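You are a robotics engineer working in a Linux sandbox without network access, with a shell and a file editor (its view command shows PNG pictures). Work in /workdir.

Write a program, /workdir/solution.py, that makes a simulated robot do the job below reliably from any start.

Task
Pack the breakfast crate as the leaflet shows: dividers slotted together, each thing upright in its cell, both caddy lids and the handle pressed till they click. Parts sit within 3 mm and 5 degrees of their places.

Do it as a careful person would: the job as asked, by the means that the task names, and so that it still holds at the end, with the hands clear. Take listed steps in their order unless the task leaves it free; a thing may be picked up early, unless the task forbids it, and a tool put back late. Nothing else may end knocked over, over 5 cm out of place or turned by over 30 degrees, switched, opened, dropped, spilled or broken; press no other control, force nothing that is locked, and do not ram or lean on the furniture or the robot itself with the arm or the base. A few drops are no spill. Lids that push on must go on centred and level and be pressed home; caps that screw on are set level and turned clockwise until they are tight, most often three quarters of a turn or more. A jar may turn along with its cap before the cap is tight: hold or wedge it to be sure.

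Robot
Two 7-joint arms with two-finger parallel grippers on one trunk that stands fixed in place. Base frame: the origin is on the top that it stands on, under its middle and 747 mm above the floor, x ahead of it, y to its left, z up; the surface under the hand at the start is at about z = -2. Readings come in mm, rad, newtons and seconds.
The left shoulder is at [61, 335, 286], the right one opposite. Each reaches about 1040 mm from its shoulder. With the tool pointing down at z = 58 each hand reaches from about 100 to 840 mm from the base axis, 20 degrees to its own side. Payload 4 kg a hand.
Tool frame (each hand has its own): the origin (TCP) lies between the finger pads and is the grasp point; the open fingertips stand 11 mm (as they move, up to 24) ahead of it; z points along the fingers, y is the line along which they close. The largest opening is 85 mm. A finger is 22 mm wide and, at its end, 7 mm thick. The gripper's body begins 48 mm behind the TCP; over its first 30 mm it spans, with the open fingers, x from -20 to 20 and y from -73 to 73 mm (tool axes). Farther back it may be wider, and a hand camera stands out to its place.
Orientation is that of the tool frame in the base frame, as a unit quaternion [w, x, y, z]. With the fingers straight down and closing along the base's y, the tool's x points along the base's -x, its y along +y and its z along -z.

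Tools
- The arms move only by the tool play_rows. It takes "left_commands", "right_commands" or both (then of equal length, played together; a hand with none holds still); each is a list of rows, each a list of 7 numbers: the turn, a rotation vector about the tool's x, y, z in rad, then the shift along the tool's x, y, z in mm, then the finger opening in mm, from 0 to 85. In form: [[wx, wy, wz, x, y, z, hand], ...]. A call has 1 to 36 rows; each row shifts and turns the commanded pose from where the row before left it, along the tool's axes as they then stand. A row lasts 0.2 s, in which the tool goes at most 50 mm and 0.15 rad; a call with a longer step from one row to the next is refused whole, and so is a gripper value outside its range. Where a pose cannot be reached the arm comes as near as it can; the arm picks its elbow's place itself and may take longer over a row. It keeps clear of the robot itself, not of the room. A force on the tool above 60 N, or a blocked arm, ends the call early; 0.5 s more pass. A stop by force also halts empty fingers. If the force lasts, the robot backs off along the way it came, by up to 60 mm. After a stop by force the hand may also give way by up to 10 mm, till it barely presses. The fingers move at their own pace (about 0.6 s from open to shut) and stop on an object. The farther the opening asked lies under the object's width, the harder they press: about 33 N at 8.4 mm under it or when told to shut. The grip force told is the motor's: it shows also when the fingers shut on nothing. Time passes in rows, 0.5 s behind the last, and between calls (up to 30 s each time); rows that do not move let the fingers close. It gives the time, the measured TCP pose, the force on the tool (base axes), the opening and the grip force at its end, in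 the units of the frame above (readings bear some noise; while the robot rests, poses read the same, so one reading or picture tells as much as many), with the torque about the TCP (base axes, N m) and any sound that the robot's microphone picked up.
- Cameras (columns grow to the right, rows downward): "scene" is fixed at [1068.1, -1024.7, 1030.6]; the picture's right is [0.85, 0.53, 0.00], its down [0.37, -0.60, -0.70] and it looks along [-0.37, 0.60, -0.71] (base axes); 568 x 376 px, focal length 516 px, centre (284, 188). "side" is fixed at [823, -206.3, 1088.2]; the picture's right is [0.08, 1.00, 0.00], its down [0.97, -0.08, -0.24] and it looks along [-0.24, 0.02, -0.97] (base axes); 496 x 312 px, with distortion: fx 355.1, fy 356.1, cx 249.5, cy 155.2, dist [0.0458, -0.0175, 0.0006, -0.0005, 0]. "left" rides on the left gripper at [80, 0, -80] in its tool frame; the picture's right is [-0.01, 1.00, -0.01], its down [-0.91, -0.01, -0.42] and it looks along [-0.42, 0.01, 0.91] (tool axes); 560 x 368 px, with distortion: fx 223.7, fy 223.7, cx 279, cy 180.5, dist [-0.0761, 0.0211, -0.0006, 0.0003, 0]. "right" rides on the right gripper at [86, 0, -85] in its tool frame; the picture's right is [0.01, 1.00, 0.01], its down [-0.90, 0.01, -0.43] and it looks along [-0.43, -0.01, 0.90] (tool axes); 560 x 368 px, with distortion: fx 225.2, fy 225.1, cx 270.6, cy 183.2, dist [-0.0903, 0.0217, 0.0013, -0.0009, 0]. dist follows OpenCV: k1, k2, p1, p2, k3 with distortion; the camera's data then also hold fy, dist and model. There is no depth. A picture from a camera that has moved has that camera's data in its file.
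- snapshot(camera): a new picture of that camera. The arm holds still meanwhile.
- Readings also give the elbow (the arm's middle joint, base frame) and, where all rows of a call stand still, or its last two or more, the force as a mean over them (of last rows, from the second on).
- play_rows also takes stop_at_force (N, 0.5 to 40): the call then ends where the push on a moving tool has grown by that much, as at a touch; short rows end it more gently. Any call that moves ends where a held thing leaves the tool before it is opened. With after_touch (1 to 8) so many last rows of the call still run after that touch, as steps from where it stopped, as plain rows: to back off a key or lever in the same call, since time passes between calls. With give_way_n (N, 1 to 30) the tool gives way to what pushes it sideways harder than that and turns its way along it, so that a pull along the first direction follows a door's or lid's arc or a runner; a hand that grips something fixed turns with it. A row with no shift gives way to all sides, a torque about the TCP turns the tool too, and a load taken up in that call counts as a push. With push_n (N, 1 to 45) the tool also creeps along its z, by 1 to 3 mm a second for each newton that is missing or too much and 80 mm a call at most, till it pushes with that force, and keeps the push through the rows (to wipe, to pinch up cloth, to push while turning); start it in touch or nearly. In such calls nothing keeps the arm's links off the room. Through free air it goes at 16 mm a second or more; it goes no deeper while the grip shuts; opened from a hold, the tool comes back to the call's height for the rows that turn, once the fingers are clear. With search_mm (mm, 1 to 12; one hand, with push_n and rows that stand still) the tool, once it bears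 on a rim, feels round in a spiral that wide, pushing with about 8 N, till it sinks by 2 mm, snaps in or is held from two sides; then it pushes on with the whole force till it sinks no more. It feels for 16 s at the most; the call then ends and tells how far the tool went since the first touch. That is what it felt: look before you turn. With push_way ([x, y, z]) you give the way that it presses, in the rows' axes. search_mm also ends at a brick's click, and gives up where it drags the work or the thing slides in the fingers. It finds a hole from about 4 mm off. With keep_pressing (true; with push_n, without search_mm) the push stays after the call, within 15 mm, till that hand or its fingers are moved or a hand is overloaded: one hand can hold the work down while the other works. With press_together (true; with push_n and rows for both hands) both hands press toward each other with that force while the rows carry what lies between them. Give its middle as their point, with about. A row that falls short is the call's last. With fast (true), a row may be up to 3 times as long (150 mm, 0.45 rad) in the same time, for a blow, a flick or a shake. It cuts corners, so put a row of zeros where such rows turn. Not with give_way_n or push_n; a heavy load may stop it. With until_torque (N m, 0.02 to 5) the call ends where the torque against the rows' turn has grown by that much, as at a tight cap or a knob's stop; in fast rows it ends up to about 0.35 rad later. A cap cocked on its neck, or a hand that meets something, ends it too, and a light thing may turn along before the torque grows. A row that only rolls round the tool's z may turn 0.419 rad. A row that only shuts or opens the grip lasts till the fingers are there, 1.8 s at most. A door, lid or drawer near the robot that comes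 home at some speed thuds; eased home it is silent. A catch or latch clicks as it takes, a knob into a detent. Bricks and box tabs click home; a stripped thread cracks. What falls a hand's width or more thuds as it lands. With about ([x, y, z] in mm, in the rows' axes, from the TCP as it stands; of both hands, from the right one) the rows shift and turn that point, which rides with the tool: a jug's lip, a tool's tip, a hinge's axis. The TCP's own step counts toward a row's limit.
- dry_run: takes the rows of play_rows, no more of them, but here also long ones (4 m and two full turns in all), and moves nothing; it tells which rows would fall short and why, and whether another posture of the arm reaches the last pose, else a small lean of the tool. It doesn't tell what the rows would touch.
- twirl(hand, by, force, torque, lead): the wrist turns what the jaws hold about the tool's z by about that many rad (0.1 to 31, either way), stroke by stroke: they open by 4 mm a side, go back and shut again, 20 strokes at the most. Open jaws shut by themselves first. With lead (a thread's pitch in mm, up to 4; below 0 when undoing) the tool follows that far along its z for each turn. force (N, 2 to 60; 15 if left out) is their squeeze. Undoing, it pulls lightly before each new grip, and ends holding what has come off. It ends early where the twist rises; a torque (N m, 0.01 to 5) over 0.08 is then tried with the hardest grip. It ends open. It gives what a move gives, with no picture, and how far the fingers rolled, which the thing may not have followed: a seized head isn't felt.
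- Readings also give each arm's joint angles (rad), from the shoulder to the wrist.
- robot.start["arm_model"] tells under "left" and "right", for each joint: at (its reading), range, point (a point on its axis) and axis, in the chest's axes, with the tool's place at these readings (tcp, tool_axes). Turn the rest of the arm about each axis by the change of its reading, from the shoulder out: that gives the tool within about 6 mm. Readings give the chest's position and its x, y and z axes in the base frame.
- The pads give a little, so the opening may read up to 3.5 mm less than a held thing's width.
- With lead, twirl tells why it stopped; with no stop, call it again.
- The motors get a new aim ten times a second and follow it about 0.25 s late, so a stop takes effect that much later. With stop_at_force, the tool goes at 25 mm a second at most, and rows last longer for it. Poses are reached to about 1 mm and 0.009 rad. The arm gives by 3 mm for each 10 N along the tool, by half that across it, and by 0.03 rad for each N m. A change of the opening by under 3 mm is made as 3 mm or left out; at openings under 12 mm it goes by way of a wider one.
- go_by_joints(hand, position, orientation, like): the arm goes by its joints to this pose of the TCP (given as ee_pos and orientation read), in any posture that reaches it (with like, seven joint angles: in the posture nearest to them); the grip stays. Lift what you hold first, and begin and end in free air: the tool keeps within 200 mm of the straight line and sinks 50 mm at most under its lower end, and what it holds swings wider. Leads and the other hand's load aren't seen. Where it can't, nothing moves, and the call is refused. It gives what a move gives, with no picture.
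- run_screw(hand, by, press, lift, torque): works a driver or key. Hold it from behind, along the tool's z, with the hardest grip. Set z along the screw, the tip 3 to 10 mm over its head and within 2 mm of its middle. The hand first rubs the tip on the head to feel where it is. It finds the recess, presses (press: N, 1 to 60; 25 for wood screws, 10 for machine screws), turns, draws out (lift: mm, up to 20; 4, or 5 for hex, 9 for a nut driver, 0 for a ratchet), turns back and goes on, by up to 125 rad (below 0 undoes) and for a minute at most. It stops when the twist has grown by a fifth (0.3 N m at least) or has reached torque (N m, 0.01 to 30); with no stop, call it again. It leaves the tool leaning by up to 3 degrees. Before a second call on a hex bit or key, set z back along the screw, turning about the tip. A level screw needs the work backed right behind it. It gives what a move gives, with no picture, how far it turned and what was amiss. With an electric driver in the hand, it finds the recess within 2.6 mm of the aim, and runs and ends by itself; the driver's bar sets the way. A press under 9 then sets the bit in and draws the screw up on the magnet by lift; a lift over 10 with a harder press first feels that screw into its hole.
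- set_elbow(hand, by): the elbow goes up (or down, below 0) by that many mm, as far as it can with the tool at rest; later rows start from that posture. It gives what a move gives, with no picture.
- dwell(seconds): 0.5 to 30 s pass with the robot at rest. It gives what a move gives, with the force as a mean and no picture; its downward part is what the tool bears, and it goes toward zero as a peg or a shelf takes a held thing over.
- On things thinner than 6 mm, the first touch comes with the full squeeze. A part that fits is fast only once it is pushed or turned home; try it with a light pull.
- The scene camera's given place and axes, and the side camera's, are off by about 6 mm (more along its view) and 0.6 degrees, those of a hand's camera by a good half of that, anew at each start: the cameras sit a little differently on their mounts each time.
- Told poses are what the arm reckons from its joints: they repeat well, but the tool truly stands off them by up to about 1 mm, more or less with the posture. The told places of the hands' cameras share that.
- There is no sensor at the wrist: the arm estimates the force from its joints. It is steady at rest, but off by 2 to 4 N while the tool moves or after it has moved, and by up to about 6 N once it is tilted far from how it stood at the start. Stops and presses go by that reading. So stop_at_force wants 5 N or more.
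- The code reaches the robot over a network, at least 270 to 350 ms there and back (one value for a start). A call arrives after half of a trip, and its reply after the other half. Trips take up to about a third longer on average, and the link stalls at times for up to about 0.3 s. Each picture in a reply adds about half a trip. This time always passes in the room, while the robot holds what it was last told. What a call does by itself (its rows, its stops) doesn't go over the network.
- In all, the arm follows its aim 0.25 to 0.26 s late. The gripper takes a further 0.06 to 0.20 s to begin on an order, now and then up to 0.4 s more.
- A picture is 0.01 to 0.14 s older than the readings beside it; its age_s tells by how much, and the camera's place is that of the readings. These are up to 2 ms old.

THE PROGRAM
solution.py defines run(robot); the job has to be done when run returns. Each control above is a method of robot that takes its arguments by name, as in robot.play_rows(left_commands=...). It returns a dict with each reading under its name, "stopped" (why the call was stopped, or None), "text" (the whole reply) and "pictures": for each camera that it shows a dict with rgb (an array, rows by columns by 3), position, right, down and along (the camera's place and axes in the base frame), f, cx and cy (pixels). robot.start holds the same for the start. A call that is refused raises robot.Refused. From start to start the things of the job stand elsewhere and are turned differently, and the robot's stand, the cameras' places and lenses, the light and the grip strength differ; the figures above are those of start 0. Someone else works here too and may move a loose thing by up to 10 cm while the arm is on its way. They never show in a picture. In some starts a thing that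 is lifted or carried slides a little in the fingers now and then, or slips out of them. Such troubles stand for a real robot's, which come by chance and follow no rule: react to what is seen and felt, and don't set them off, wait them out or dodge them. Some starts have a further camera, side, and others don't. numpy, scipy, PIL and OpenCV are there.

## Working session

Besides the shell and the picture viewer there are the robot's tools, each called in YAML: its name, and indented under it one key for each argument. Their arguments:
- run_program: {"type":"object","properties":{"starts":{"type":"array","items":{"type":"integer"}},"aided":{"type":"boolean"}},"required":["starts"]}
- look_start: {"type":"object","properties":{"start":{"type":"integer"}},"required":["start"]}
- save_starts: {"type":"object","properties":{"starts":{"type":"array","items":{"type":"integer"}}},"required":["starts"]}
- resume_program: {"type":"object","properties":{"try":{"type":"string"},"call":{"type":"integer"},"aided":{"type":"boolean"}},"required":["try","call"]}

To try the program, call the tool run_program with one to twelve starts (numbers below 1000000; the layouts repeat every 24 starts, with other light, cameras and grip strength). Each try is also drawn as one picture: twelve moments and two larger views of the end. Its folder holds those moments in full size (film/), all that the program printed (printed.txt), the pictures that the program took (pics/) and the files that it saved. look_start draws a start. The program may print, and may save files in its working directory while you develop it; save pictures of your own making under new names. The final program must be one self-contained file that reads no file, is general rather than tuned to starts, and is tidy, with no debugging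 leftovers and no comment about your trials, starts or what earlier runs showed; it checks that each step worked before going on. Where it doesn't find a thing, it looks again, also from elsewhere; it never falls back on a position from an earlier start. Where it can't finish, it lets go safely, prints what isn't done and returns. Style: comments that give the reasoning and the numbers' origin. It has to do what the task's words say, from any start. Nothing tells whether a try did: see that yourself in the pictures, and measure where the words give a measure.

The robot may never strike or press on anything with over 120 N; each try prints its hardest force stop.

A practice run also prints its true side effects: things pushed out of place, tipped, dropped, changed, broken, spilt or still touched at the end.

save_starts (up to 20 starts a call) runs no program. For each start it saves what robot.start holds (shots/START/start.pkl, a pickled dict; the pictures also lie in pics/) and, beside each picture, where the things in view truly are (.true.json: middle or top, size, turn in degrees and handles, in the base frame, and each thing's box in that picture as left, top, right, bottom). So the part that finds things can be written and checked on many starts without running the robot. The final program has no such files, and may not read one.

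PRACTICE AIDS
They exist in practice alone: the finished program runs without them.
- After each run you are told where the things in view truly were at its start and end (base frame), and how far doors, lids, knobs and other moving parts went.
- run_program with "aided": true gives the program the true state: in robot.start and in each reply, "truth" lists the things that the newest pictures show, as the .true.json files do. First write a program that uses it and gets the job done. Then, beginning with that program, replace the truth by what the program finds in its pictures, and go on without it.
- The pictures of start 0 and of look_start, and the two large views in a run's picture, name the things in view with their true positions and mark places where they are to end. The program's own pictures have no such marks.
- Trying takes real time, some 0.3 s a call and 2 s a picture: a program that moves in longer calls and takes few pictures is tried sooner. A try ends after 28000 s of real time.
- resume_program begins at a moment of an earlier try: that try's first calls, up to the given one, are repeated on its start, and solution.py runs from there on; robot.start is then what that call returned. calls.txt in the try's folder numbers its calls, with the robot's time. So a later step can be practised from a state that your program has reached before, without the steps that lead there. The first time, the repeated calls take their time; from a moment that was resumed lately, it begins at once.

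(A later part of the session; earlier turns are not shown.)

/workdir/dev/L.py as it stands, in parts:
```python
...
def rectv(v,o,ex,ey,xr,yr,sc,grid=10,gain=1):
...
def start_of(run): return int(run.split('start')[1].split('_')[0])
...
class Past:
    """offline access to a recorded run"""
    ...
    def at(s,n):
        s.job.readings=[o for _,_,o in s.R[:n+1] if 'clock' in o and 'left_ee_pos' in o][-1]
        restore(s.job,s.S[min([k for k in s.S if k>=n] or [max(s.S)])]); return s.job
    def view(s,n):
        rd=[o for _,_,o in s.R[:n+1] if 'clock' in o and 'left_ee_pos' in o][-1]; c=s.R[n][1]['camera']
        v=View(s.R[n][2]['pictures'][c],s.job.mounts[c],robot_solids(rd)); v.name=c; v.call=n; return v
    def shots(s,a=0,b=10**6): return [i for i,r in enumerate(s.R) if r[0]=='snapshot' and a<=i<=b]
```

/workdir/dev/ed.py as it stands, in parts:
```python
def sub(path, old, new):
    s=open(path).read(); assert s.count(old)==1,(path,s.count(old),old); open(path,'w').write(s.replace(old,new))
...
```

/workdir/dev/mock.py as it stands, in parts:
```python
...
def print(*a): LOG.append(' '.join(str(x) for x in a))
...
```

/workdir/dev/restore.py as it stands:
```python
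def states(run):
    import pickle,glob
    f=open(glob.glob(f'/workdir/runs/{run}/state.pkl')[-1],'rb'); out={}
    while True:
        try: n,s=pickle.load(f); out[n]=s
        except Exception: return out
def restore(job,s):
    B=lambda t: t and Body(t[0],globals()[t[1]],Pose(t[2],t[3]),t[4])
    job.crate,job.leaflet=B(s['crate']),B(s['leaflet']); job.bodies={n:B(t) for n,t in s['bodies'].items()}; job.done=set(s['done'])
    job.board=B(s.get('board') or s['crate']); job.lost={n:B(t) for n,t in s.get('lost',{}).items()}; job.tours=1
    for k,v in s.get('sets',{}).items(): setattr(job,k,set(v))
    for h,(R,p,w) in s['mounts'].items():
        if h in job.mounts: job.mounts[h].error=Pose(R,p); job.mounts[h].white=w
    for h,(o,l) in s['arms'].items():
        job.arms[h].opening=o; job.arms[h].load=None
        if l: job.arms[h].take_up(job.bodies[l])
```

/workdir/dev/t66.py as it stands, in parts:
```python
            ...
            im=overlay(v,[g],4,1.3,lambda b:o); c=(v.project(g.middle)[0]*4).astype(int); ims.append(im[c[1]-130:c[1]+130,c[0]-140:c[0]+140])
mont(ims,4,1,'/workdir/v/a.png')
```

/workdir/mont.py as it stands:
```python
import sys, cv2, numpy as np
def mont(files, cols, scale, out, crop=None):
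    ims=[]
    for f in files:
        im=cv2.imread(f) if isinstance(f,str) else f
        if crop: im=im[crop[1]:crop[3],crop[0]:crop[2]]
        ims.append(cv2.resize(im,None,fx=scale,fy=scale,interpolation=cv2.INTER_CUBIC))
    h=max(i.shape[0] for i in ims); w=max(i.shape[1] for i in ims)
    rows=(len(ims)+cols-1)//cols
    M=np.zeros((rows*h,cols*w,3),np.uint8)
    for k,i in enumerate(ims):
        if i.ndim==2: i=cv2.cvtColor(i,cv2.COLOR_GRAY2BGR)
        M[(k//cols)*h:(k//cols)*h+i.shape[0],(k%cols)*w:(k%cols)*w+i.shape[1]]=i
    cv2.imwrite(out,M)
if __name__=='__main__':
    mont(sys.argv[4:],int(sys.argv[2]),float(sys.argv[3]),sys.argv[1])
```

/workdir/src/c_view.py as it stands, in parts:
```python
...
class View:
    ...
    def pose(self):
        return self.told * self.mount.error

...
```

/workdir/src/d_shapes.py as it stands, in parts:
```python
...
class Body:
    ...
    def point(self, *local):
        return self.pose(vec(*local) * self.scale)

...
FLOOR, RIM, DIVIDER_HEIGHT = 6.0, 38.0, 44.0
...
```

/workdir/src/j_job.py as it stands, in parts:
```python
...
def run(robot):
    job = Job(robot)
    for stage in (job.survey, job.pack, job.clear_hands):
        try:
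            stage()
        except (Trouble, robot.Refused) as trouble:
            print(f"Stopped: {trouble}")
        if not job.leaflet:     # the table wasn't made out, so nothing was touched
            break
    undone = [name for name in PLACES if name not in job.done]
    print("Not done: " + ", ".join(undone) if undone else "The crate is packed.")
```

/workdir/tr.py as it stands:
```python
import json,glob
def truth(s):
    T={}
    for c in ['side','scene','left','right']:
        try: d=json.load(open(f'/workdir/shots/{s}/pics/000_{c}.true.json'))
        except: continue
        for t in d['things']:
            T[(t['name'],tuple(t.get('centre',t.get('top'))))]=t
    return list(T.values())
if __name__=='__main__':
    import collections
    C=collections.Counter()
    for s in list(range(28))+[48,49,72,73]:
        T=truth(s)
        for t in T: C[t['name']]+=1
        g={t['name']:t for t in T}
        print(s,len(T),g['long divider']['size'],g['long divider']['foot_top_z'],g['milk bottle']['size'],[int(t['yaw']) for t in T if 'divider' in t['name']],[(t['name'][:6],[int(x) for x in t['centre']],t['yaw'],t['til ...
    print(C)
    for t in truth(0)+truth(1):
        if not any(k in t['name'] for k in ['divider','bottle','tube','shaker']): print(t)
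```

```bash
cd /workdir; cat src/e_find.py src/f_round.py | cut -c1-200
```

```text
# ----------------------------------------------------------------------------------------------
# Finding things without a first guess
# ----------------------------------------------------------------------------------------------

def grid_points(frame, xs, ys, z=0.0):
    x, y = np.meshgrid(xs, ys, indexing="ij")
    return frame(np.stack([x, y, np.full(x.shape, z)], -1))


def edge_field(views, points):
    """Edges in a plane of grid points, as a mean over the views: strength times e^(2i direction).

    Edges that truly lie in the plane fall on the same cells in every view; others are smeared out.
    """
    total, count = np.zeros(points.shape[:2] + (2,), np.float32), np.zeros(points.shape[:2], np.float32)
    for view in views:
        pixels, seen = view.project(points)
        seen &= view.sample(pixels, view.open) > 0.5
        total += seen[..., None] * orientations(tones_of(cv2.GaussianBlur(view.sample(pixels), (0, 0), 0.7)))
        count += seen
    return total / (count[..., None] + 0.3)


def peaks(score, spacing, most, least=0.0):
    """Indices of the highest local maxima."""
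    top = (score == ndimage.maximum_filter(score, spacing)) & (score > least)
    return np.argwhere(top)[np.argsort(-score[top])[:most]]


def turned_field(field, angle):
    """The field in axes turned by `angle` about the grid's middle: above 0 for edges across the new x."""
    side = len(field)
    matrix = cv2.getRotationMatrix2D(((side - 1) / 2,) * 2, -angle / DEG, 1)
    return cv2.warpAffine(field @ np.float32([np.cos(2 * angle), np.sin(2 * angle)]), matrix, (side, side))


def find_crate(views):
    """The crate, by the rectangle of its rim, anywhere in the arms' reach. None if it isn't seen."""
    pitch, rim = 3, 44
    cells = pitch * np.arange(-190, 191)
    field = edge_field(views, grid_points(MID_REACH, cells, cells, rim))
    half_x, half_y = round(92 / pitch), round(122 / pitch)
    angles = np.arange(-90, 90, 3) * DEG
    scores = []
    for angle in angles:
        across = turned_field(field, angle)
        long, short = cv2.blur(across, (2 * half_y, 5)), cv2.blur(-across, (5, 2 * half_x))
        sides = [np.roll(long, k * half_x, 0) for k in (-1, 1)] + [np.roll(short, k * half_y, 1) for k in (-1, 1)]
        scores.append(np.prod(np.maximum(sides, 0.02), 0))
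    best, which = np.max(scores, 0), np.argmax(scores, 0)
    tried = []
    for i, j in peaks(best, 7, 5):
        R = rot(angles[which[i, j]] * UP)
        crate = Body("crate", CRATE, Pose(R, MID_REACH.p + R @ vec(cells[i], cells[j], rim - 38)), 1.0)
        fit(crate, views, reaches=(8, 6, 4), free="xyzY")
        tried.append((support(crate, views, within=4)[0], crate))
    score, crate = max(tried, key=lambda pair: pair[0], default=(0, None))
    return crate if score > 0.45 else None


def sharpen_crate(crate, views):
    """The crate's true size and height. Its two rim edges are easily mixed up, so several guesses are tried."""
    tries = []
    for scale, rise in itertools.product((0.96, 0.987, 1.013, 1.04), (-7, 0, 7)):
        guess = Body("crate", CRATE, crate.pose.shifted(rise * UP), scale)
        fit(shift_search(guess, views, (8, 8, 0), 2), views, reaches=(3, 2), free="xyzYs")
        tries.append(guess)
    return max(tries, key=lambda body: support(body, views, within=1.5)[0])




def ground(board, points):
    """The height of the board, or beside it of the table, under the points."""
    return board.pose.p[2] - BOARD_THICKNESS * board.scale * (norm(past_board(board, points)) > 0)


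def past_board(board, points):
    """The level way from the board's edge out to each point; zero over the board."""
    local = board.pose.local(points)
    low, high = board.scale * np.array([BOARD_X, BOARD_Y, (-1e4, 1e4)]).T
    return (local - np.clip(local, low, high)) @ board.pose.R.T


def over_crate(board, points):
    return (np.abs(board.pose.local(points)[..., :2]) < vec(96, 126) * board.scale).all(-1)


def stroke_votes(view, pixels, strokes):
    """How well edges run along the strokes at these pixels, 0 to 1."""
    du, dv = np.moveaxis(unit(strokes), -1, 0)
    field = view.sample(pixels, view.field)
    return np.maximum(field[..., 0] * (du * du - dv * dv) - field[..., 1] * (2 * du * dv), 0) ** 2


def mean_votes(views, centres, votes_in):
    """The mean of votes_in(view, which centres) over those views that show each centre."""
    total, count = np.zeros(len(centres)), np.zeros(len(centres))
    for view in views:
        pixels, seen = view.project(centres)
        seen[seen] = view.open[pixels[seen, 1].astype(int), pixels[seen, 0].astype(int)]
        if seen.any():
            weight = np.minimum(1, (350 / norm(centres[seen] - view.pose.p)) ** 2)      # far views tell less
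            total[seen] += weight * votes_in(view, seen)
            count[seen] += weight
    return total / (count + 0.5)


def rim_votes(views, centres, axes, radius):
    """How well each circle shows."""
    turns = np.array([level(a)[:2] for a in np.arange(16) * np.pi / 8], np.float32)
    first = unit(cross(axes, EX))
    spokes = radius * np.stack([first, cross(axes, first)], 1)

    def votes_in(view, seen):
        ends = [view.project(centres[seen, None] + k * spokes[seen])[0].astype(np.float32) for k in (-1, 1)]
        middle, halves = (ends[1] + ends[0]).mean(1, keepdims=True) / 2, (ends[1] - ends[0]) / 2
        return stroke_votes(view, middle + turns @ halves, np.roll(turns, 4, 0) @ halves).mean(1)
    return mean_votes(views, centres, votes_in)


def flank_votes(views, centres, axes, radius):
    """How well both flanks of each 40 mm length of cylinder show."""
    shares = np.linspace(0, 1, 5, dtype=np.float32)[:, None]

    def votes_in(view, seen):
        aside = radius * unit(cross(axes[seen], centres[seen] - view.pose.p))
        flanks = []
        for flank in (centres[seen] - aside, centres[seen] + aside):
            a, b = (view.project(flank + k * axes[seen])[0][:, None].astype(np.float32) for k in (-20, 20))
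            flanks.append(stroke_votes(view, a + shares * (b - a), b - a).mean(1))
        return np.sqrt(flanks[0] * flanks[1])
    return mean_votes(views, centres, votes_in)


def disc(middle, reach, pitches, angle=0.0):
    xs, ys = (np.arange(-reach, reach + 1, pitch) for pitch in pitches)
    points = grid_points(Pose(rot(angle * UP), middle), xs, ys).reshape(-1, 3)
    return points[norm(points - middle) < reach]


def on_table(board, points):
    """Those of the points that lie over the table, put down onto it or the board."""
    x = board.pose.local(points)[:, 0]
    points = points[(x < 250) & (points[:, 0] > -30)]
    points[:, 2] = ground(board, points)
    return points


def standing_guesses(shape, board, views, middle, reach, most):
    feet = on_table(board, disc(middle, reach, (2.5, 2.5)))
    inside = over_crate(board, feet)        # what has dropped there stands in a cell or on the dividers
    feet = np.vstack([feet[~inside], *(feet[inside] + (FLOOR + z) * board.scale * UP for z in (0, DIVIDER_HEIGHT))])
    axes = np.tile(UP, (len(feet), 1))
    if shape is LID:        # a lid that is partly on the board slopes from its edge down to the table
        out = past_board(board, feet)
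        slope = np.where(norm(out) < LID.radius, BOARD_THICKNESS / (LID.radius + norm(out)), 0) * (norm(out) > 0)
        axes = unit(axes + slope[:, None] * unit(out))
        feet[:, 2] += LID.radius * slope
    radius, height = board.scale * shape.profile[-2 if shape is SHAKER else -1]
    scores = rim_votes(views, feet + height * axes, axes, radius)
    return [Pose(turn_onto(UP, axes[k]), feet[k]) for k in best_apart(feet, scores, 15, most, 0.25)]


def fallen_guesses(board, leaflet, views, middle, reach, most):
    """Poses somewhere along the axes of things that lie, or lean on the leaflet."""
    radius = 21 * board.scale
    centres, axes = [], []
    for angle in np.arange(0, 360, 7.5) * DEG:
        spots = on_table(board, disc(middle, reach, (14, 2.5), angle))
        x, y, _ = leaflet.pose.local(spots).T
        for rise in np.arange(0, 45, 13) * DEG:
            if rise and level(angle) @ leaflet.pose.x < -0.3:
                centres.append(spots[(abs(x - 20) < 45) & (abs(y) < 240)] + (radius + 35 * np.sin(rise)) * UP)
            elif not rise and angle < np.pi:
                centres.append(spots + radius * UP)
            else:
                continue
            axes.append(np.tile(np.cos(rise) * level(angle) + np.sin(rise) * UP, (len(centres[-1]), 1)))
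    scores = np.concatenate([flank_votes(views, *pair, radius) for pair in zip(centres, axes)])
    centres, axes = np.concatenate(centres), np.concatenate(axes)
    return [Pose(turn_onto(UP, axes[k]), centres[k]) for k in best_apart(centres, scores, 30, most, 0.25)]


def crate_guesses(board, views, others, most):
    """Poses somewhere along the axes of things that have dropped into or onto the crate, at any slant."""
    centres = board.pose(np.random.default_rng(0).uniform((-100, -130, 45), (100, 130, 140), (80000, 3)))
    centres = centres[abs(others.near(board.middle, 200).distance(centres) - 30) < 12]       # it rests on something
    axes = [np.cos(rise) * level(angle) + np.sin(rise) * UP for rise in np.arange(0, 91, 10) * DEG
            for angle in np.arange(0, 360, 10 / np.cos(rise)) * DEG]
    scores = np.array([flank_votes(views, centres, np.tile(axis, (len(centres), 1)), 21 * board.scale) for axis in axes])
    return [Pose(turn_onto(UP, axes[scores[:, k].argmax()]), centres[k])
            for k in best_apart(centres, scores.max(0), 15, most, 0.25)]


def find_leaflet(board, views):
    """The leaflet stands on the table behind the board; it is looked for at all turns up to 24 degrees."""
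    tries = []
    for angle in np.arange(-24, 25, 4) * DEG:
        guess = Body("leaflet", LEAFLET, Pose(board.pose.R @ rot(angle * UP), board.point(-230, -20, -6)), 1.0)
        tries.append(fit(shift_search(guess, views, (70, 120, 0), 5), views, reaches=(10, 6, 3), free="xyY"))
    best = max(tries, key=lambda body: support(body, views, within=3)[0])
    return fit(best, views, reaches=(6, 3, 2), free="xyzYs")


def skin(body, eye, heights, angles):
    """Points on the side of a round thing that faces the eye: heights by angles."""
    facing = heading(body.pose.local(eye))
    heights, out = np.array(heights, float), np.array([level(facing + a) for a in angles])
    return body.pose(body.scale * (body.shape.radius_at(heights)[:, None, None] * out + heights[:, None, None] * UP))


def plain_spots(body, eye):
    """Points at which a part shows its own colour to the eye."""
    if not isinstance(body.shape, Lathe):
        side = np.sign(body.pose.local(eye)[1])
        return np.array([body.point(x, 2 * side, body.shape.height - 8) for x in (-75, -45, -15, 15, 45, 75)])
    steep = unit(eye - body.middle) @ body.pose.z
    flank = skin(body, eye, body.shape.plain, (-0.7, 0, 0.7)).reshape(-1, 3)
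    top = np.array([body.point(*13 * level(a)[:2], body.shape.height) for a in range(6)])
    return np.vstack([flank[:9 * (abs(steep) < 0.93)], top[:6 * (steep > 0.5 and body.shape is not CADDY)]])


def colour_of(body, views, others=None):
    """A part's tones against the leaflet's white; None if none of its plain parts is in sight."""
    tones = []
    for view in views:
        points = plain_spots(body, view.pose.p)
        rgb = view.sample(view.project(points)[0][None])[0, view.sees(points, others)]
        tones += list(tones_of(rgb / view.mount.white))
    lit = 0.75 * abs(body.pose.y[2]) * (body.shape in (LONG, SHORT))     # a divider's face is lighter when it looks up
    return np.median(tones, 0) - (lit, 0, 0) if tones else None


def set_white(leaflet, views):
    """Takes a camera's colour cast and brightness from the leaflet's paper."""
    card = leaflet.pose * Pose(rot(60 * DEG * EY))
    points = grid_points(card, np.arange(-270, 0, 15), np.arange(-180, 181, 15)).reshape(-1, 3)
    rgb = np.concatenate([view.sample(view.project(points)[0][None])[0, view.sees(points)] for view in views])
    views[0].mount.white = np.percentile(rgb, 70, axis=0) / 200


# The round things: shape, and tones in white light (brightness, red against green, yellow against blue).
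ROUND = {
    "milk": (BOTTLE, (5.4, 0, 0)), "orange juice": (BOTTLE, (4.8, 0.54, 0.82)),
    "berry juice": (BOTTLE, (4.6, 0.39, -0.21)), "water": (BOTTLE, (4.9, -0.28, -0.35)),
    "tea": (CADDY, (4.35, -0.39, 0.16)), "muesli": (TUBE, (4.7, -0.68, -0.28)),
    "biscuits": (TUBE, (5.1, 0.43, 0.04)), "coffee": (CADDY, (4.25, 0.28, 0.3)),
    "tea lid": (LID, (4.8, -0.43, 0.15)), "coffee lid": (LID, (4.7, 0.31, 0.28)),
    "jam": (JAR, (4.5, 0.93, 0.37)), "salt": (SHAKER, (5.35, 0, 0)),
    "pepper": (SHAKER, (4.2, 0, 0)), "honey": (JAR, (4.9, 0.19, 0.86))}
WOODS = {"divider": (4.2, 0.35, 0.48), "handle": (4.75, 0.37, 0.42)}


def colour_gap(tones, name):
    """How far tones lie from a thing's own, in units of their usual spread.

    Sheen halves or doubles a colour's strength but leaves its hue, so strong colours count by hue alone.
    """
    def scaled(t):
        return np.r_[t[0] / 0.25, t[1:] / np.hypot(0.5, norm(t[1:])) / 0.15]

    own = vec(*ROUND[name][1] if name in ROUND else WOODS["handle" if name == "handle" else "divider"])
    return 1.5 if tones is None else norm(scaled(tones) - scaled(own))


def rating(body, views, others, name=None):
    """How surely the pictures show this part here: 0.6 to 0.9 where it is, mostly below 0.4 elsewhere."""
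    share, count = support(body, views, others, 1.3)
    penalty = 0.02 * colour_gap(colour_of(body, views, others), name or body.name) ** 2
    if isinstance(body.shape, Lathe):       # a shiny flank may mirror the table, so a clear outline outweighs any colour
        penalty = 0.35 * np.tanh(penalty / 0.35)
    return share * count / (count + 5) - penalty


def ink(body, views, height):
    """How much print there is at a height of a round thing: brightness that changes along its axis."""
    amounts = [0.0]
    for view in views:
        points = skin(body, view.pose.p, height + np.arange(-9, 10), np.linspace(-1, 1, 21))
        if abs(unit(view.pose.p - body.middle) @ body.pose.z) < 0.8 and view.sees(points[::9, 10]).all():
            light = tones_of(view.sample(view.project(points)[0]))[..., 0]
            amounts.append(np.abs(light[3:] - light[:-3]).mean())
    return sum(amounts)


def upended(body):
    return body.at(body.pose.turned(rot(np.pi * body.pose.x), body.middle))


def best_views(views, point, most):
    """The nearest of the views that show a point."""
    return sorted((v for v in views if v.sees(point[None])[0]), key=lambda v: norm(v.pose.p - point))[:most]


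def settle_fallen(shape, guess, scale, views, others):
    """A shape laid along the guessed axis, at the place and with the end up that suit the pictures best."""
    body = Body("", shape, guess.shifted(-guess.z * shape.height / 2), scale)
    tries = [body] if guess.z[2] > 0.1 else [body, upended(body)]
    for body in tries:
        fit(shift_search(body, views, (0, 0, 50), 2, others, body.pose.R), views, others, (5, 3, 2))
    body = max(tries, key=lambda b: support(b, views, others, 1.3)[0])
    if shape in (TUBE, CADDY, SHAKER) and abs(body.pose.z[2]) < 0.15:      # their ends look alike
        body = max(body, upended(body), key=lambda b: ink(b, views, shape.lettering))
    return body


def overlap(a, b):
    """Whether b reaches into the core of the round thing a: half as wide, and 6 mm short of either end."""
    core = np.clip(a.shape.cloud * (0.5, 0.5, 1), (-99, -99, 6), a.shape.height - 6)
    return b.solids.distance(a.pose(core * a.scale)).min() < 0


def find_round(names, board, leaflet, views, middle, reach, known, crate_too):
    """Those of the named round things that are within reach of a point; `known` bodies are in the way."""
    found = {}

    def in_the_way(but=None):
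        return Solids.join(body.solids for body in [*known, *found.values()] if body is not but)

    def choose(bodies, least):
        rated, others = [], in_the_way()
        for body in (body for body in bodies if crate_too or not over_crate(board, body.middle)):
            near = best_views(views, body.middle, 7)
            rated += [(rating(body, near, others, name), name, body) for name in names if ROUND[name][0] is body.shape]
        for value, name, body in sorted(rated, key=lambda entry: -entry[0]):
            if value > least and name not in found and not any(overlap(body, b) for b in [*known, *found.values()]):
                found[name] = body

    def missing_shapes():
        return list(dict.fromkeys(ROUND[name][0] for name in names if name not in found))

    def settled(guesses):
        others = in_the_way()
        return [settle_fallen(shape, pose, board.scale, best_views(views, pose.p, 4), others)
                for pose in [pose for pose in guesses if others.distance(pose.p) > 10][:14]
                for shape in missing_shapes() if shape is not LID]

    def colour_costs(body):
        tones = colour_of(body, best_views(views, body.middle, 7), in_the_way(body))
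        return [colour_gap(tones, name) ** 2 if ROUND[name][0] is body.shape else np.inf for name in names]

    standing = []
    for shape in missing_shapes():
        for pose in standing_guesses(shape, board, views, middle, reach, 8):
            askew = shape is LID or over_crate(board, pose.p)
            around = ground(board, pose.p + 15 * np.array([level(a) for a in range(6)]))
            for z in {pose.p[2]} if askew else set(around):     # at the board's edge: on it or beside it
                body = Body("", shape, Pose(pose.R, (*pose.p[:2], z)), board.scale)
                standing.append(fit(body, best_views(views, body.top, 7), in_the_way(), (5, 3, 2),
                                    "xyzRP" if askew else "xy"))
    choose(standing, 0.55)
    if set(missing_shapes()) - {LID}:
        choose(standing + settled(fallen_guesses(board, leaflet, views, middle, reach, 30)), 0.42)
    if set(missing_shapes()) - {LID} and crate_too:
        choose(settled(crate_guesses(board, best_views(views, board.top, 4), in_the_way(), 14)), 0.45)
    # Things of one shape differ only in colour: their names are shared out so that the colours suit best in all.
    _, order = linear_sum_assignment(np.reshape([colour_costs(body) for body in found.values()], (-1, len(names))))
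    return [Body(names[k], body.shape, body.pose, body.scale) for k, body in zip(order, found.values())]


def strip_guesses(views, middle, reach, heights, width, halves):
    """Strips, by the edges on both sides: (half length, pose of the strip's middle), the best first.

    In each third of its length either edge lies at one of the heights. So a strip may climb along its length, and one
    as wide as a divider's face may slope sideways.
    """
    pitch, layers, step, guesses = 1.5, range(len(heights)), heights[1] - heights[0], []
    cells = pitch * np.arange(-int(reach / pitch), int(reach / pitch) + 1)
    fields = [edge_field(views, grid_points(Pose(p=(*middle[:2], z)), cells, cells)) for z in heights]
    slopes = {(a, b): np.arcsin((b - a) * step / width) for a in layers for b in layers
              if abs((b - a) * step) <= 0.9 * width * (width > 30)}
    lies = [(a, b, k) for a, b in slopes for k in (range(-3, 4) if abs(a - b) < 2 else [0])
            if (a - k, b - k) in slopes and (a + k, b + k) in slopes]
    for angle, half in itertools.product(np.arange(-90, 90, 1.25) * DEG, halves):
        edges = [cv2.blur(-turned_field(field, angle), (3 if width > 10 else 1, 1)) for field in fields]
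        third, votes = round(2 * half / 3 / pitch), {}
        for (a, b), slope in slopes.items():
            aside = round(width / 2 * np.cos(slope) / pitch)
            # Where the edges are missing a longer strip loses, where they go on it gains.
            votes[a, b] = cv2.blur(np.minimum(np.roll(edges[a], aside, 1), np.roll(edges[b], -aside, 1)), (1, third)) - 0.22
        for a, b, k in lies:
            score = votes[a - k, b - k][:-2 * third] + votes[a, b][third:-third] + votes[a + k, b + k][2 * third:]
            for i, j in peaks(score, (41, 5), 8) if score.max() > 0 else ():
                plane = Pose(rot(angle * UP), (*middle[:2], (heights[a] + heights[b]) / 2))
                lean = rot(-np.arctan(k * step / (third * pitch)) * EY) @ rot(slopes[a, b] * EX)
                guesses.append((half * score[i, j], half, plane * Pose(lean, (cells[i + third], cells[j], 0))))
    return [guess[1:] for guess in sorted(guesses, key=lambda guess: -guess[0])]


def settle_bar(guesses, kinds, views, others, free):
    """The best fit from some guesses. Glare may hide part of a long bar, so each length is tried from either end."""
    tries = [Body(bar.name, shape, bar.pose * Pose(p=(x * bar.scale, 0, 0)), bar.scale) for bar in guesses
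             for shape in kinds for x in {bar.shape.half - shape.half, 0, shape.half - bar.shape.half}]
    for body in tries:
        fit(shift_search(body, views, (16, 2, 0), 1, others, body.pose.R), views, others, (5, 3), "xyzY")
        fit(body, views, others, (4, 2, 1.5), free, Pose(body.pose.R, body.middle))
    return max(tries, key=lambda body: evidence(body, views, others))


def bars_apart(bars, known, gap, most):
    """The first few of the bars whose spines keep a gap from the known bodies and from each other."""
    kept = []
    for bar in bars:
        z = HANDLE_BAR if bar.shape is HANDLE else 30
        spine = np.linspace(*(bar.point(k * bar.shape.half, 0, z) for k in (-0.7, 0.7)), 9)
        if len(kept) < most and Solids.join(b.solids for b in known + kept).distance(spine).min() > gap:
            kept.append(bar)
    return kept


def standing_bars(shapes, board, views, middle, reach, known):
    """Dividers on edge, or handles on their legs, that may be near a point."""
    by_half = {shape.half * board.scale: shape for shape in shapes}
    name, height, width = ("handle", HANDLE_BAR, 18) if HANDLE in shapes else ("", DIVIDER_HEIGHT, 4)
    tops = board.point(0, 0, height)[2] - vec(0, BOARD_THICKNESS)
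    bars = bars_apart((Body(name, by_half[half], backed(pose, height * board.scale), board.scale)
                       for half, pose in strip_guesses(views, middle, reach, tops, width, by_half)), known, 9, len(shapes) + 3)
    for k, bar in enumerate(bars):
        others = Solids.join(b.solids for b in known + bars[:len(shapes)] if b is not bar)
        bars[k] = settle_bar([bar], by_half.values(), views, others, "xyzPY")
        yield rating(bars[k], views, others), bars[k]


def slots_seen(divider, views):
    """How much the places of a divider's slots differ from the wood beside them."""
    points = np.array([[divider.point(x + aside, 0, z) for aside in (-7, 0, 7)] for x, z in divider.shape.slots])
    steps = [np.diff(tones_of(view.sample(view.project(points)[0])), 2, 1)[view.sees(points[:, 1])] for view in views]
    return norm(np.concatenate(steps)).sum() / (sum(map(len, steps)) + 1)


def fallen_bars(shapes, board, views, middle, reach, known):
    """Dividers or handles that may lie or lean near a point. Edges close to known bodies are theirs and don't count."""
    scale, others = board.scale, Solids.join(b.solids for b in known).grown(2.5)
    if HANDLE in shapes:        # its bar is the strip; the legs may point any way
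        model, pivot, heights, width = Body("handle", HANDLE, None, scale), HANDLE_BAR, np.arange(0, 140, 8), 18
    else:
        model, pivot, heights, width = Body("", SHORT, None, scale), DIVIDER_HEIGHT / 2, np.arange(-6, 66, 7), 45 * scale

    def best(bars, within):
        return sorted(bars, key=lambda bar: -evidence(bar, best_views(views, bar.middle, 5), others, within))

    strips = strip_guesses(views, middle, reach, board.pose.p[2] + heights, width, [model.shape.half * scale])
    guesses = [model.at(backed(pose * Pose(rot(90 * DEG * EX)), pivot * scale)) for _, pose in strips[:1500]]
    for bar in bars_apart(best(guesses, 2), known, 1, 10):
        near, axle = best_views(views, bar.middle, 5), bar.point(0, 0, pivot)
        if bar.shape is HANDLE:
            rolled = [bar.at(bar.pose.turned(rot(roll * DEG * bar.pose.x), axle)) for roll in range(0, 360, 5)]
            bar = settle_bar(best(rolled, 4)[:3], [HANDLE], near, others, "xyzRPY")
        else:
            bar = settle_bar([bar], set(shapes), near, others, "xyzRPY")
            if abs(bar.pose.z[2]) < 0.12 and bar.middle[2] < ground(board, bar.middle) + 5:     # flat, but for the fit's error
                bar.pose = bar.pose.turned(turn_onto(bar.pose.z, level(heading(bar.pose.z))), bar.middle)
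            bar = max(bar, upended(bar), key=lambda b: slots_seen(b, near))
            if slots_seen(bar, near) < 0.25:        # true slots give 0.4 to 2, plain wood up to 0.15
                continue
        if DEBUG: DEBUG.append((len(strips), bar.shape.half, round(rating(bar, near, others), 2), round(evidence(bar, near, others)), round(bar.tilt / DEG), bar.middle.round(), bar.shape is HANDLE or 
        # Among so many guesses, a few odd edges fit well by chance; a true bar shows 100 points' evidence or more.
        yield rating(bar, near, others) * np.clip(evidence(bar, near, others) / 130, 0, 1), bar


def find_bars(shapes, board, views, middle, reach, known):
    """Dividers, or the handle, near a point: one for each of `shapes` at the most."""
    missing, rated, found = list(shapes), [], []
    for candidates, least in ((standing_bars, 0.57), (fallen_bars, 0.45)):
        if missing:
            rated += candidates(missing, board, views, middle, reach, known + found)
        for value, bar in sorted(rated, key=lambda pair: -pair[0]):
            if value > least and bar.shape in missing and bars_apart([bar], found, 1, 1):
                missing.remove(bar.shape)
                found.append(bar)
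    return found
DEBUG = []  #DBG
```

```bash
cd /workdir/dev; cat L.py; cat t62.py; ls ../runs | tr '\n' ' '
```

```text
import glob,sys,pickle,json,time,os
sys.path[:0]=['/workdir','/workdir/dev']
for f in sorted(glob.glob('/workdir/src/*.py')): exec(compile(open(f).read(),f,'exec'))
from mont import mont
from tr import truth
np.set_printoptions(precision=2,suppress=True,linewidth=170)
def rectv(v,o,ex,ey,xr,yr,sc,grid=10,gain=1):
    xs=np.arange(xr[0],xr[1],1/sc); ys=np.arange(yr[0],yr[1],1/sc)
    P=np.array(o)+xs[None,:,None]*np.array(ex)+ys[:,None,None]*np.array(ey)
    uv=v.project(P)[0].astype('f')
    im=cv2.remap(v.rgb[...,::-1].copy(),uv[...,0],uv[...,1],cv2.INTER_CUBIC)
    im=(255*(im/255.)**(1/gain)).astype(np.uint8)
    if grid:
        for x in range(int(np.ceil(xr[0]/grid))*grid,xr[1],grid):
            for y in range(int(np.ceil(yr[0]/grid))*grid,yr[1],grid):
                cv2.circle(im,(int((x-xr[0])*sc),int((y-yr[0])*sc)),2 if x%(5*grid)==0 and y%(5*grid)==0 else 1,(0,0,255) if x==0 or y==0 else (0,255,0),-1)
    return im
def overlay(v,bodies,sc=2,gain=1.3,others=None,names=False):
    im=cv2.resize((255*(v.rgb[...,::-1]/255.)**(1/gain)).astype(np.uint8),None,fx=sc,fy=sc,interpolation=cv2.INTER_CUBIC)
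    for b in bodies:
        e=Edges(b,v,others(b) if others else None,1.5)
        if not e.count: continue
        for p,o,s in zip(e.pixels,e.offset,e.strength):
            cv2.circle(im,tuple((((p+.5)*sc-.5)*8).astype(int)),7,(0,255,0) if s>.5 and abs(o)<1.2 else (0,0,255),-1,cv2.LINE_AA,3)
        if names: cv2.putText(im,b.name,tuple((e.pixels.mean(0)*sc).astype(int)),0,.45,(0,255,255),1,cv2.LINE_AA)
    return im
def records(run):
    f=open(glob.glob(f'/workdir/runs/{run}/rec.pkl')[-1],'rb'); out=[]
    while True:
        try: out.append(pickle.load(f))
        except Exception: return out
def load(run):
    R=records(run); rd=R[0][2]; M={c:Mount() for c in rd['pictures']}
    first=[View(p,M[c],robot_solids(rd)) for c,p in rd['pictures'].items()]
    for v,c in zip(first,rd['pictures']): v.name=c
    V=[]
    for i,(n,kw,o) in enumerate(R[1:]):
        if n=='snapshot':
            c=kw['camera']; V.append(View(o['pictures'][c],M[c],robot_solids(rd))); V[-1].name=c; V[-1].rd=rd; V[-1].call=i+1
        elif 'clock' in o: rd=o
    return first,V,M
def prep(run,cache=True):
    first,V,M=load(run); cf=f'/workdir/runs/{run}/cal.pkl'
    if cache and os.path.exists(cf):
        c,E=pickle.load(open(cf,'rb'))
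        for h in E: M[h].error=Pose(*E[h])
        return Body('crate',CRATE,Pose(c[0],c[1]),c[2]),[v for v in V if v.name in HANDS][:18],V,M
    crate=find_crate(first); H=[v for v in V if v.name in HANDS][:18]
    FV=[finger_view([v for v in H if v.name==h],tool_pose(u.rd,h).inverse()*u.told) for h in HANDS for u in [[v for v in H if v.name==h][0]]]
    crate=sharpen_crate(crate,H)
    calibrate(crate,H,FV)
    pickle.dump(((crate.pose.R,crate.pose.p,crate.scale),{h:(M[h].error.R,M[h].error.p) for h in M}),open(cf,'wb'))
    return crate,H,V,M
def surveys(): return sorted([os.path.basename(os.path.dirname(p)) for p in glob.glob('/workdir/runs/00[5-9]*/rec.pkl') if '005_start12' not in p],key=lambda r:int(r.split('start')[1])%24)
SH={'bottle':BOTTLE,'tube':TUBE,'caddy':CADDY,'jar':JAR,'shaker':SHAKER}
def true_bodies(T,crate):
    out=[]
    for t in T:
        c=vec(*t['centre']); k=t['name'].split()[-1]
        if k=='divider':
            sh=LONG if 'long' in t['name'] else SHORT; R=rot(t['yaw']*DEG*UP)
        else:
            sh=SH[k]; a=level((t['yaw']+90)*DEG)
            if a@(c-crate.point(35,-250,0))<0: a=-a
            R=turn_onto(UP,a*np.sin(t['tilt']*DEG)+UP*np.cos(t['tilt']*DEG))
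        out.append(Body(t['name'].split()[0],sh,Pose(R,c-R[:,2]*sh.height*crate.scale/2),crate.scale))
    return out
def start_of(run): return int(run.split('start')[1].split('_')[0])
exec(open('/workdir/dev/restore.py').read())
class Past:
    """offline access to a recorded run"""
    def __init__(s,run):
        s.R=records(run); s.S=states(run); s.start=s.R[0][2]; s.job=Job(s)
    def at(s,n):
        s.job.readings=[o for _,_,o in s.R[:n+1] if 'clock' in o and 'left_ee_pos' in o][-1]
        restore(s.job,s.S[min([k for k in s.S if k>=n] or [max(s.S)])]); return s.job
    def view(s,n):
        rd=[o for _,_,o in s.R[:n+1] if 'clock' in o and 'left_ee_pos' in o][-1]; c=s.R[n][1]['camera']
        v=View(s.R[n][2]['pictures'][c],s.job.mounts[c],robot_solids(rd)); v.name=c; v.call=n; return v
    def shots(s,a=0,b=10**6): return [i for i,r in enumerate(s.R) if r[0]=='snapshot' and a<=i<=b]
from L import *
for run in sorted(os.path.basename(p) for g in sys.argv[1:] for p in glob.glob('/workdir/runs/'+g)):
    try: P=Past(run)
    except Exception: continue
    n=min([k for k,s in P.S.items() if s['leaflet']] or [0])
    if not n or len(P.shots(0,n))<12: continue
    j=P.job; V=[P.view(k) for k in P.shots(0,n)][-18:]; views={h:[v for v in V if v.name==h] for h in HANDS}
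    t=time.time(); c=j.gauge(find_crate(list(j.first_views.values())),views); o=P.S[n]['crate']
    print(run,c and ((c.pose.p-o[3]).round(1),round(float(c.scale-o[4]),3),[round(float(support(c,views[h])[0]),2) for h in HANDS]),round(time.time()-t),flush=True)
003_start0 004_start0 005_start0 005_start12 006_start10 006_start12 006_start13 006_start15 006_start19 006_start7 007_start2 008_start2 009_start2 010_start25 010_start27 010_start28 010_start29 010_start30 010_start32 010_start33 010_start35 011_start38 011_start40 011_start41 011_start42 011_start44 011_start45 011_start46 011_start47 012_start33 012_start35 013_start100 013_start101 013_start102 013_start103 013_start96 013_start97 013_start98 013_start99 014_start103 014_start104 014_start105 014_start106 014_start107 014_start108 014_start109 014_start110 015_start103 015_start104 015_start109 015_start96 015_start98 015_start99 016_start104 016_start106 016_start109 016_start96 016_start97 016_start99 017_start111 017_start112 017_start113 017_start114 017_start115 017_start116 017_start117 017_start118 017_start119 018_start115 018_start120 018_start121 018_start122 018_start123 018_start124 018_start125 018_start126 019_start127 019_start128 019_start129 019_start130 019_start131 019_start132 019_start133 019_start134 020_start131 021_start131 022_start134 023_start134 024_start134 
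```

```bash
cd /workdir/dev; cat > t68.py <<'E'
from L import *
ims={};lf={}
for run in sorted(os.path.basename(p) for p in glob.glob('/workdir/runs/01[3-9]*')):
    s=start_of(run)
    if s in ims: continue
    try: P=Past(run)
    except Exception: continue
    n=min([k for k,st in P.S.items() if st['leaflet']] or [0])
    if not n or len(P.shots(0,n))<12: continue
    j=P.at(n); V=[P.view(k) for k in P.shots(0,n)][-18:]
    c=j.board
    v=V[0]
    ims[s]=rectv(v,c.point(0,0,FLOOR),c.pose.y*c.scale,c.pose.x*c.scale,(-120,120),(-90,90),1.0,0,1.3)
    cv2.putText(ims[s],str(s),(2,12),0,.45,(0,255,255),1)
K=sorted(ims); print(len(K),len({k%24 for k in K}))
rows=[np.hstack([ims[k] for k in (K+K[:6])[i:i+6]]) for i in range(0,len(K),6)]
cv2.imwrite('/workdir/v/a.png',np.vstack(rows))
E
OMP_NUM_THREADS=1 python t68.py
```

```text
39 24
```

View /workdir/v/a.png

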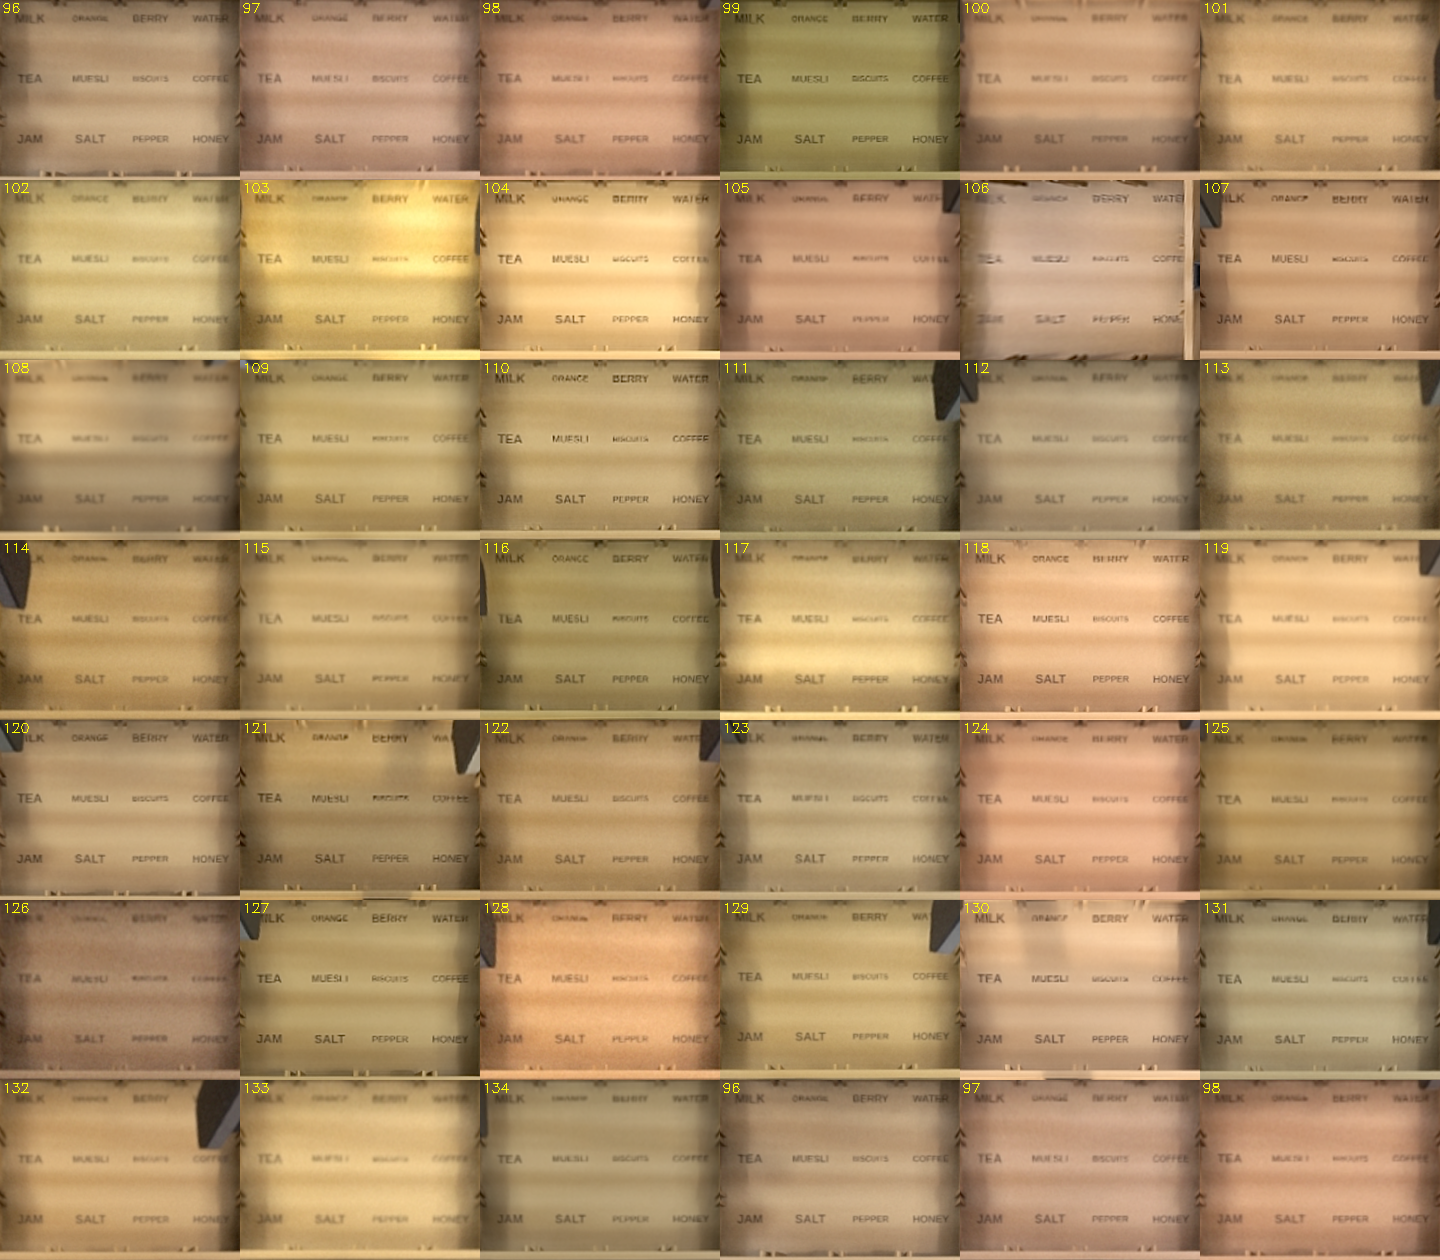

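```bash
cd /workdir; cat dev/run1.py dev/rec.py dev/acc.py dev/odd.py; PYTHONPATH=dev python - <<'E'
from ed import *
sub('src/j_job.py','''        except (Trouble, robot.Refused) as trouble:
            print(f"Stopped: {trouble}")
''','''        except Exception as trouble:        # whatever it is, the hands still have to let go safely
            print(f"Stopped: {trouble!r}")
            import traceback; print(traceback.format_exc())  #DBG
''')
E
./mk.sh run1; tail -5 solution.py
```

```text
def run(robot):
    robot=Rec(robot)
    try:
        job=_begin(robot)
        print({n:(job.crate.pose.local(b.pose.p)[:2].round().tolist(),round(b.tilt/DEG)) for n,b in job.bodies.items() if b.tilt>.2})
        job.pack()
        job.clear_hands()
        _print('undone',[n for n in PLACES if n not in job.done][:4])
        print('CRATE',job.crate.pose.p,heading(job.crate.pose.x)/DEG,job.crate.scale)
    except Exception: print(_tb.format_exc()); _print('error')
    print('real',_tm.time()-robot.t0,robot.inside)


import pickle as _pk, time as _tm, traceback as _tb, re as _re
np.set_printoptions(suppress=True, linewidth=170, legacy='1.25')
class Rec:
    """dev wrapper: records every call"""
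    def __init__(s,r):
        s.old=[]
        if RESUME:
            f=open(f'/workdir/runs/{RESUME[0]}/rec.pkl','rb'); s.old=[_pk.load(f) for _ in range(RESUME[1]+1)]
        s._r=r; s.start=s.old[0][2] if RESUME else r.start; s.Refused=r.Refused; s._f=open('rec.pkl','wb'); s.n=0; s.t0=_tm.time(); s.inside=0
        _pk.dump(('start',{},s.start),s._f); Rec.last=s
    def __getattr__(s,name):
        def f(**kw):
            t=_tm.time()
            try:
                if s.n+1<len(s.old): assert s.old[s.n+1][0]==name; out=s.old[s.n+1][2]
                else: out=getattr(s._r,name)(**kw)
            except s.Refused as e:
                s.n+=1; _pk.dump((name,kw,{'text':str(e)}),s._f); print('      # REFUSED',name,str(e)[:200]); raise
            finally: s.inside+=_tm.time()-t
            s.n+=1
            _pk.dump((name,kw,out),s._f); s._f.flush()
            if name not in ('snapshot','dry_run'):
                odd=[l for l in out['text'].split('\n') if l.strip() and not _re.match(r'(clock|left_|right_|chest|left joints|right joints)',l)]
                t=' / '.join(odd).replace('the force on the tool changed by as much as was asked','touch').replace("; the commanded pose now lies on the row's line, as far along as the tool got",'')
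                if t: print('      #',t[:300])
            return out
        return f
_log=open('log.txt','w'); _print=print
def print(*a,**k): _print(getattr(getattr(Rec,'last',None),'n',''),*a,**k,file=_log,flush=True)
def _state(job):
    SHN={id(globals()[k]):k for k in 'BOTTLE TUBE CADDY JAR SHAKER LID CRATE HANDLE LEAFLET LONG SHORT'.split()}
    B=lambda b: b and (b.name,SHN[id(b.shape)],b.pose.R,b.pose.p,b.scale)
    return dict(board=B(job.board),lost={n:B(b) for n,b in job.lost.items()},sets={k:set(getattr(job,k,())) for k in ('packed','clicked','vouched')},crate=B(job.crate),leaflet=B(job.leaflet),bodies={n:B(b) for n,b in job.bodies.items()},done=set(getattr(job,'done',())),
        mounts={h:(m.error.R,m.error.p,m.white) for h,m in job.mounts.items()},arms={h:(a.opening,a.load and a.load.name) for h,a in job.arms.items()})
_sf=open('state.pkl','wb')
def _wrap(name):
    old=getattr(Cell,name)
    def new(self,*a,**k):
        _pk.dump((Rec.last.n,_state(self)),_sf); _sf.flush()
        return old(self,*a,**k)
    setattr(Cell,name,new)
_wrap('call'); _wrap('snapshot')

def _begin(robot):
    job=Job(robot)
    if RESUME and RESUME[2]=='state':
        for r in robot.old[1:]:
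            _pk.dump(r,robot._f); robot.n+=1
            if 'left_ee_pos' in r[2]: job.readings=r[2]
        S=states(RESUME[0]); restore(job,S[min([k for k in S if k>=RESUME[1]] or [max(S)])])
    else: job.survey()
    return job
# usage: acc.py BATCH <<< "start: x y x y ... (16 things in the reply's order)"
import sys,re,glob,numpy as np
N=['milk','orange juice','berry juice','water','tea lid','muesli','biscuits','coffee lid','jam','salt','pepper']
G=np.array([complex(x,y) for x in (-60,0,60) for y in (-90,-30,30,90)][:11])
allerr=[];allm={n:[] for n in N}
for l in sys.stdin:
    if not l.strip(): continue
    open('ends.txt','a').write(sys.argv[1]+' '+l)
    s,*v=map(int,re.findall(r'-?\d+',l)); P=np.array(v[::2])+1j*np.array(v[1::2])
    A=np.c_[G,np.ones(11)]; a,c=np.linalg.lstsq(A,P[5:],rcond=None)[0]
    D=(P[:5]-c)/a; GD=np.round(D.real/30)*30+1j*np.round(D.imag/60)*60
    log=glob.glob(f'../runs/{sys.argv[1]}_start{s}/log.txt'); L=open(log[0]).read() if log else ''
    m=re.search(r'CRATE \[(.*)\] (\S+) (\S+)',L)
    if m: a=float(m[3])*np.exp(1j*np.radians(float(m[2])))
    c=(P[:5]-a*GD).mean()
    E=(P[5:]-c-a*G)*abs(a)/a
    out=[]
    for n,e in zip(N,E):
        k=re.findall(rf'packed {n} \[(.*?)\]',L)
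        me=complex(*map(float,k[-1].split()[:2])) if k else 0
        allerr.append(abs(e)); allm[n].append((e,e-me))
        if abs(e)>1.9: out.append(f'{n} true {e.real:.1f},{e.imag:.1f} ({abs(e):.1f}) seen {me.real:.1f},{me.imag:.1f}')
    print(s,f'max {abs(E).max():.1f} div {abs(P[:5]-c-a*GD).max():.1f}','; '.join(out))
print('rms',np.sqrt(np.mean(np.square(allerr))).round(2))
for n in N:
    M=np.array(allm[n]); print(f'{n:13} mean true {M[:,0].mean():.1f} rms {np.sqrt((abs(M[:,0])**2).mean()):.2f} | true-seen mean {M[:,1].mean():.1f} rms {np.sqrt((abs(M[:,1])**2).mean()):.2f}')
# odd.py RUNGLOB : the unusual lines of logs
import sys,glob,re
for f in sorted(sum((glob.glob(f'/workdir/runs/{p}/log.txt') for p in sys.argv[1:]),[]),key=lambda f:int(re.search(r'start(\d+)',f)[1])):
    print('==',f.split('/')[-2]); cur=''; n=0
    for l in open(f):
        l=l.rstrip(); m=re.match(r'\d+ ([a-z][a-z 123]+?) [\d.]+$',l)
        if m: cur=m[1]; continue
        show=re.search(r'^\d+ [a-z][a-z 123]+: |slid|searched|REFUSED|Trace|Error|File |thud|^\d+ real',l) or ('#' in l and 'touch' not in l and 'snap' not in l)
        if ' packed ' in l:
            v=[float(x) for x in re.search(r'\[(.*?)\]',l)[1].split()]; show=show or (v[0]**2+v[1]**2+v[2]**2)**.5>2.6
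        if show and n<45: n+=1; print(re.sub(r' +',' ',l)[:150].replace('array','').replace('stopped in ',''),'<'+cur+'>' if cur not in l else '')
        job.clear_hands()
        _print('undone',[n for n in PLACES if n not in job.done][:4])
        print('CRATE',job.crate.pose.p,heading(job.crate.pose.x)/DEG,job.crate.scale)
    except Exception: print(_tb.format_exc()); _print('error')
    print('real',_tm.time()-robot.t0,robot.inside)
```

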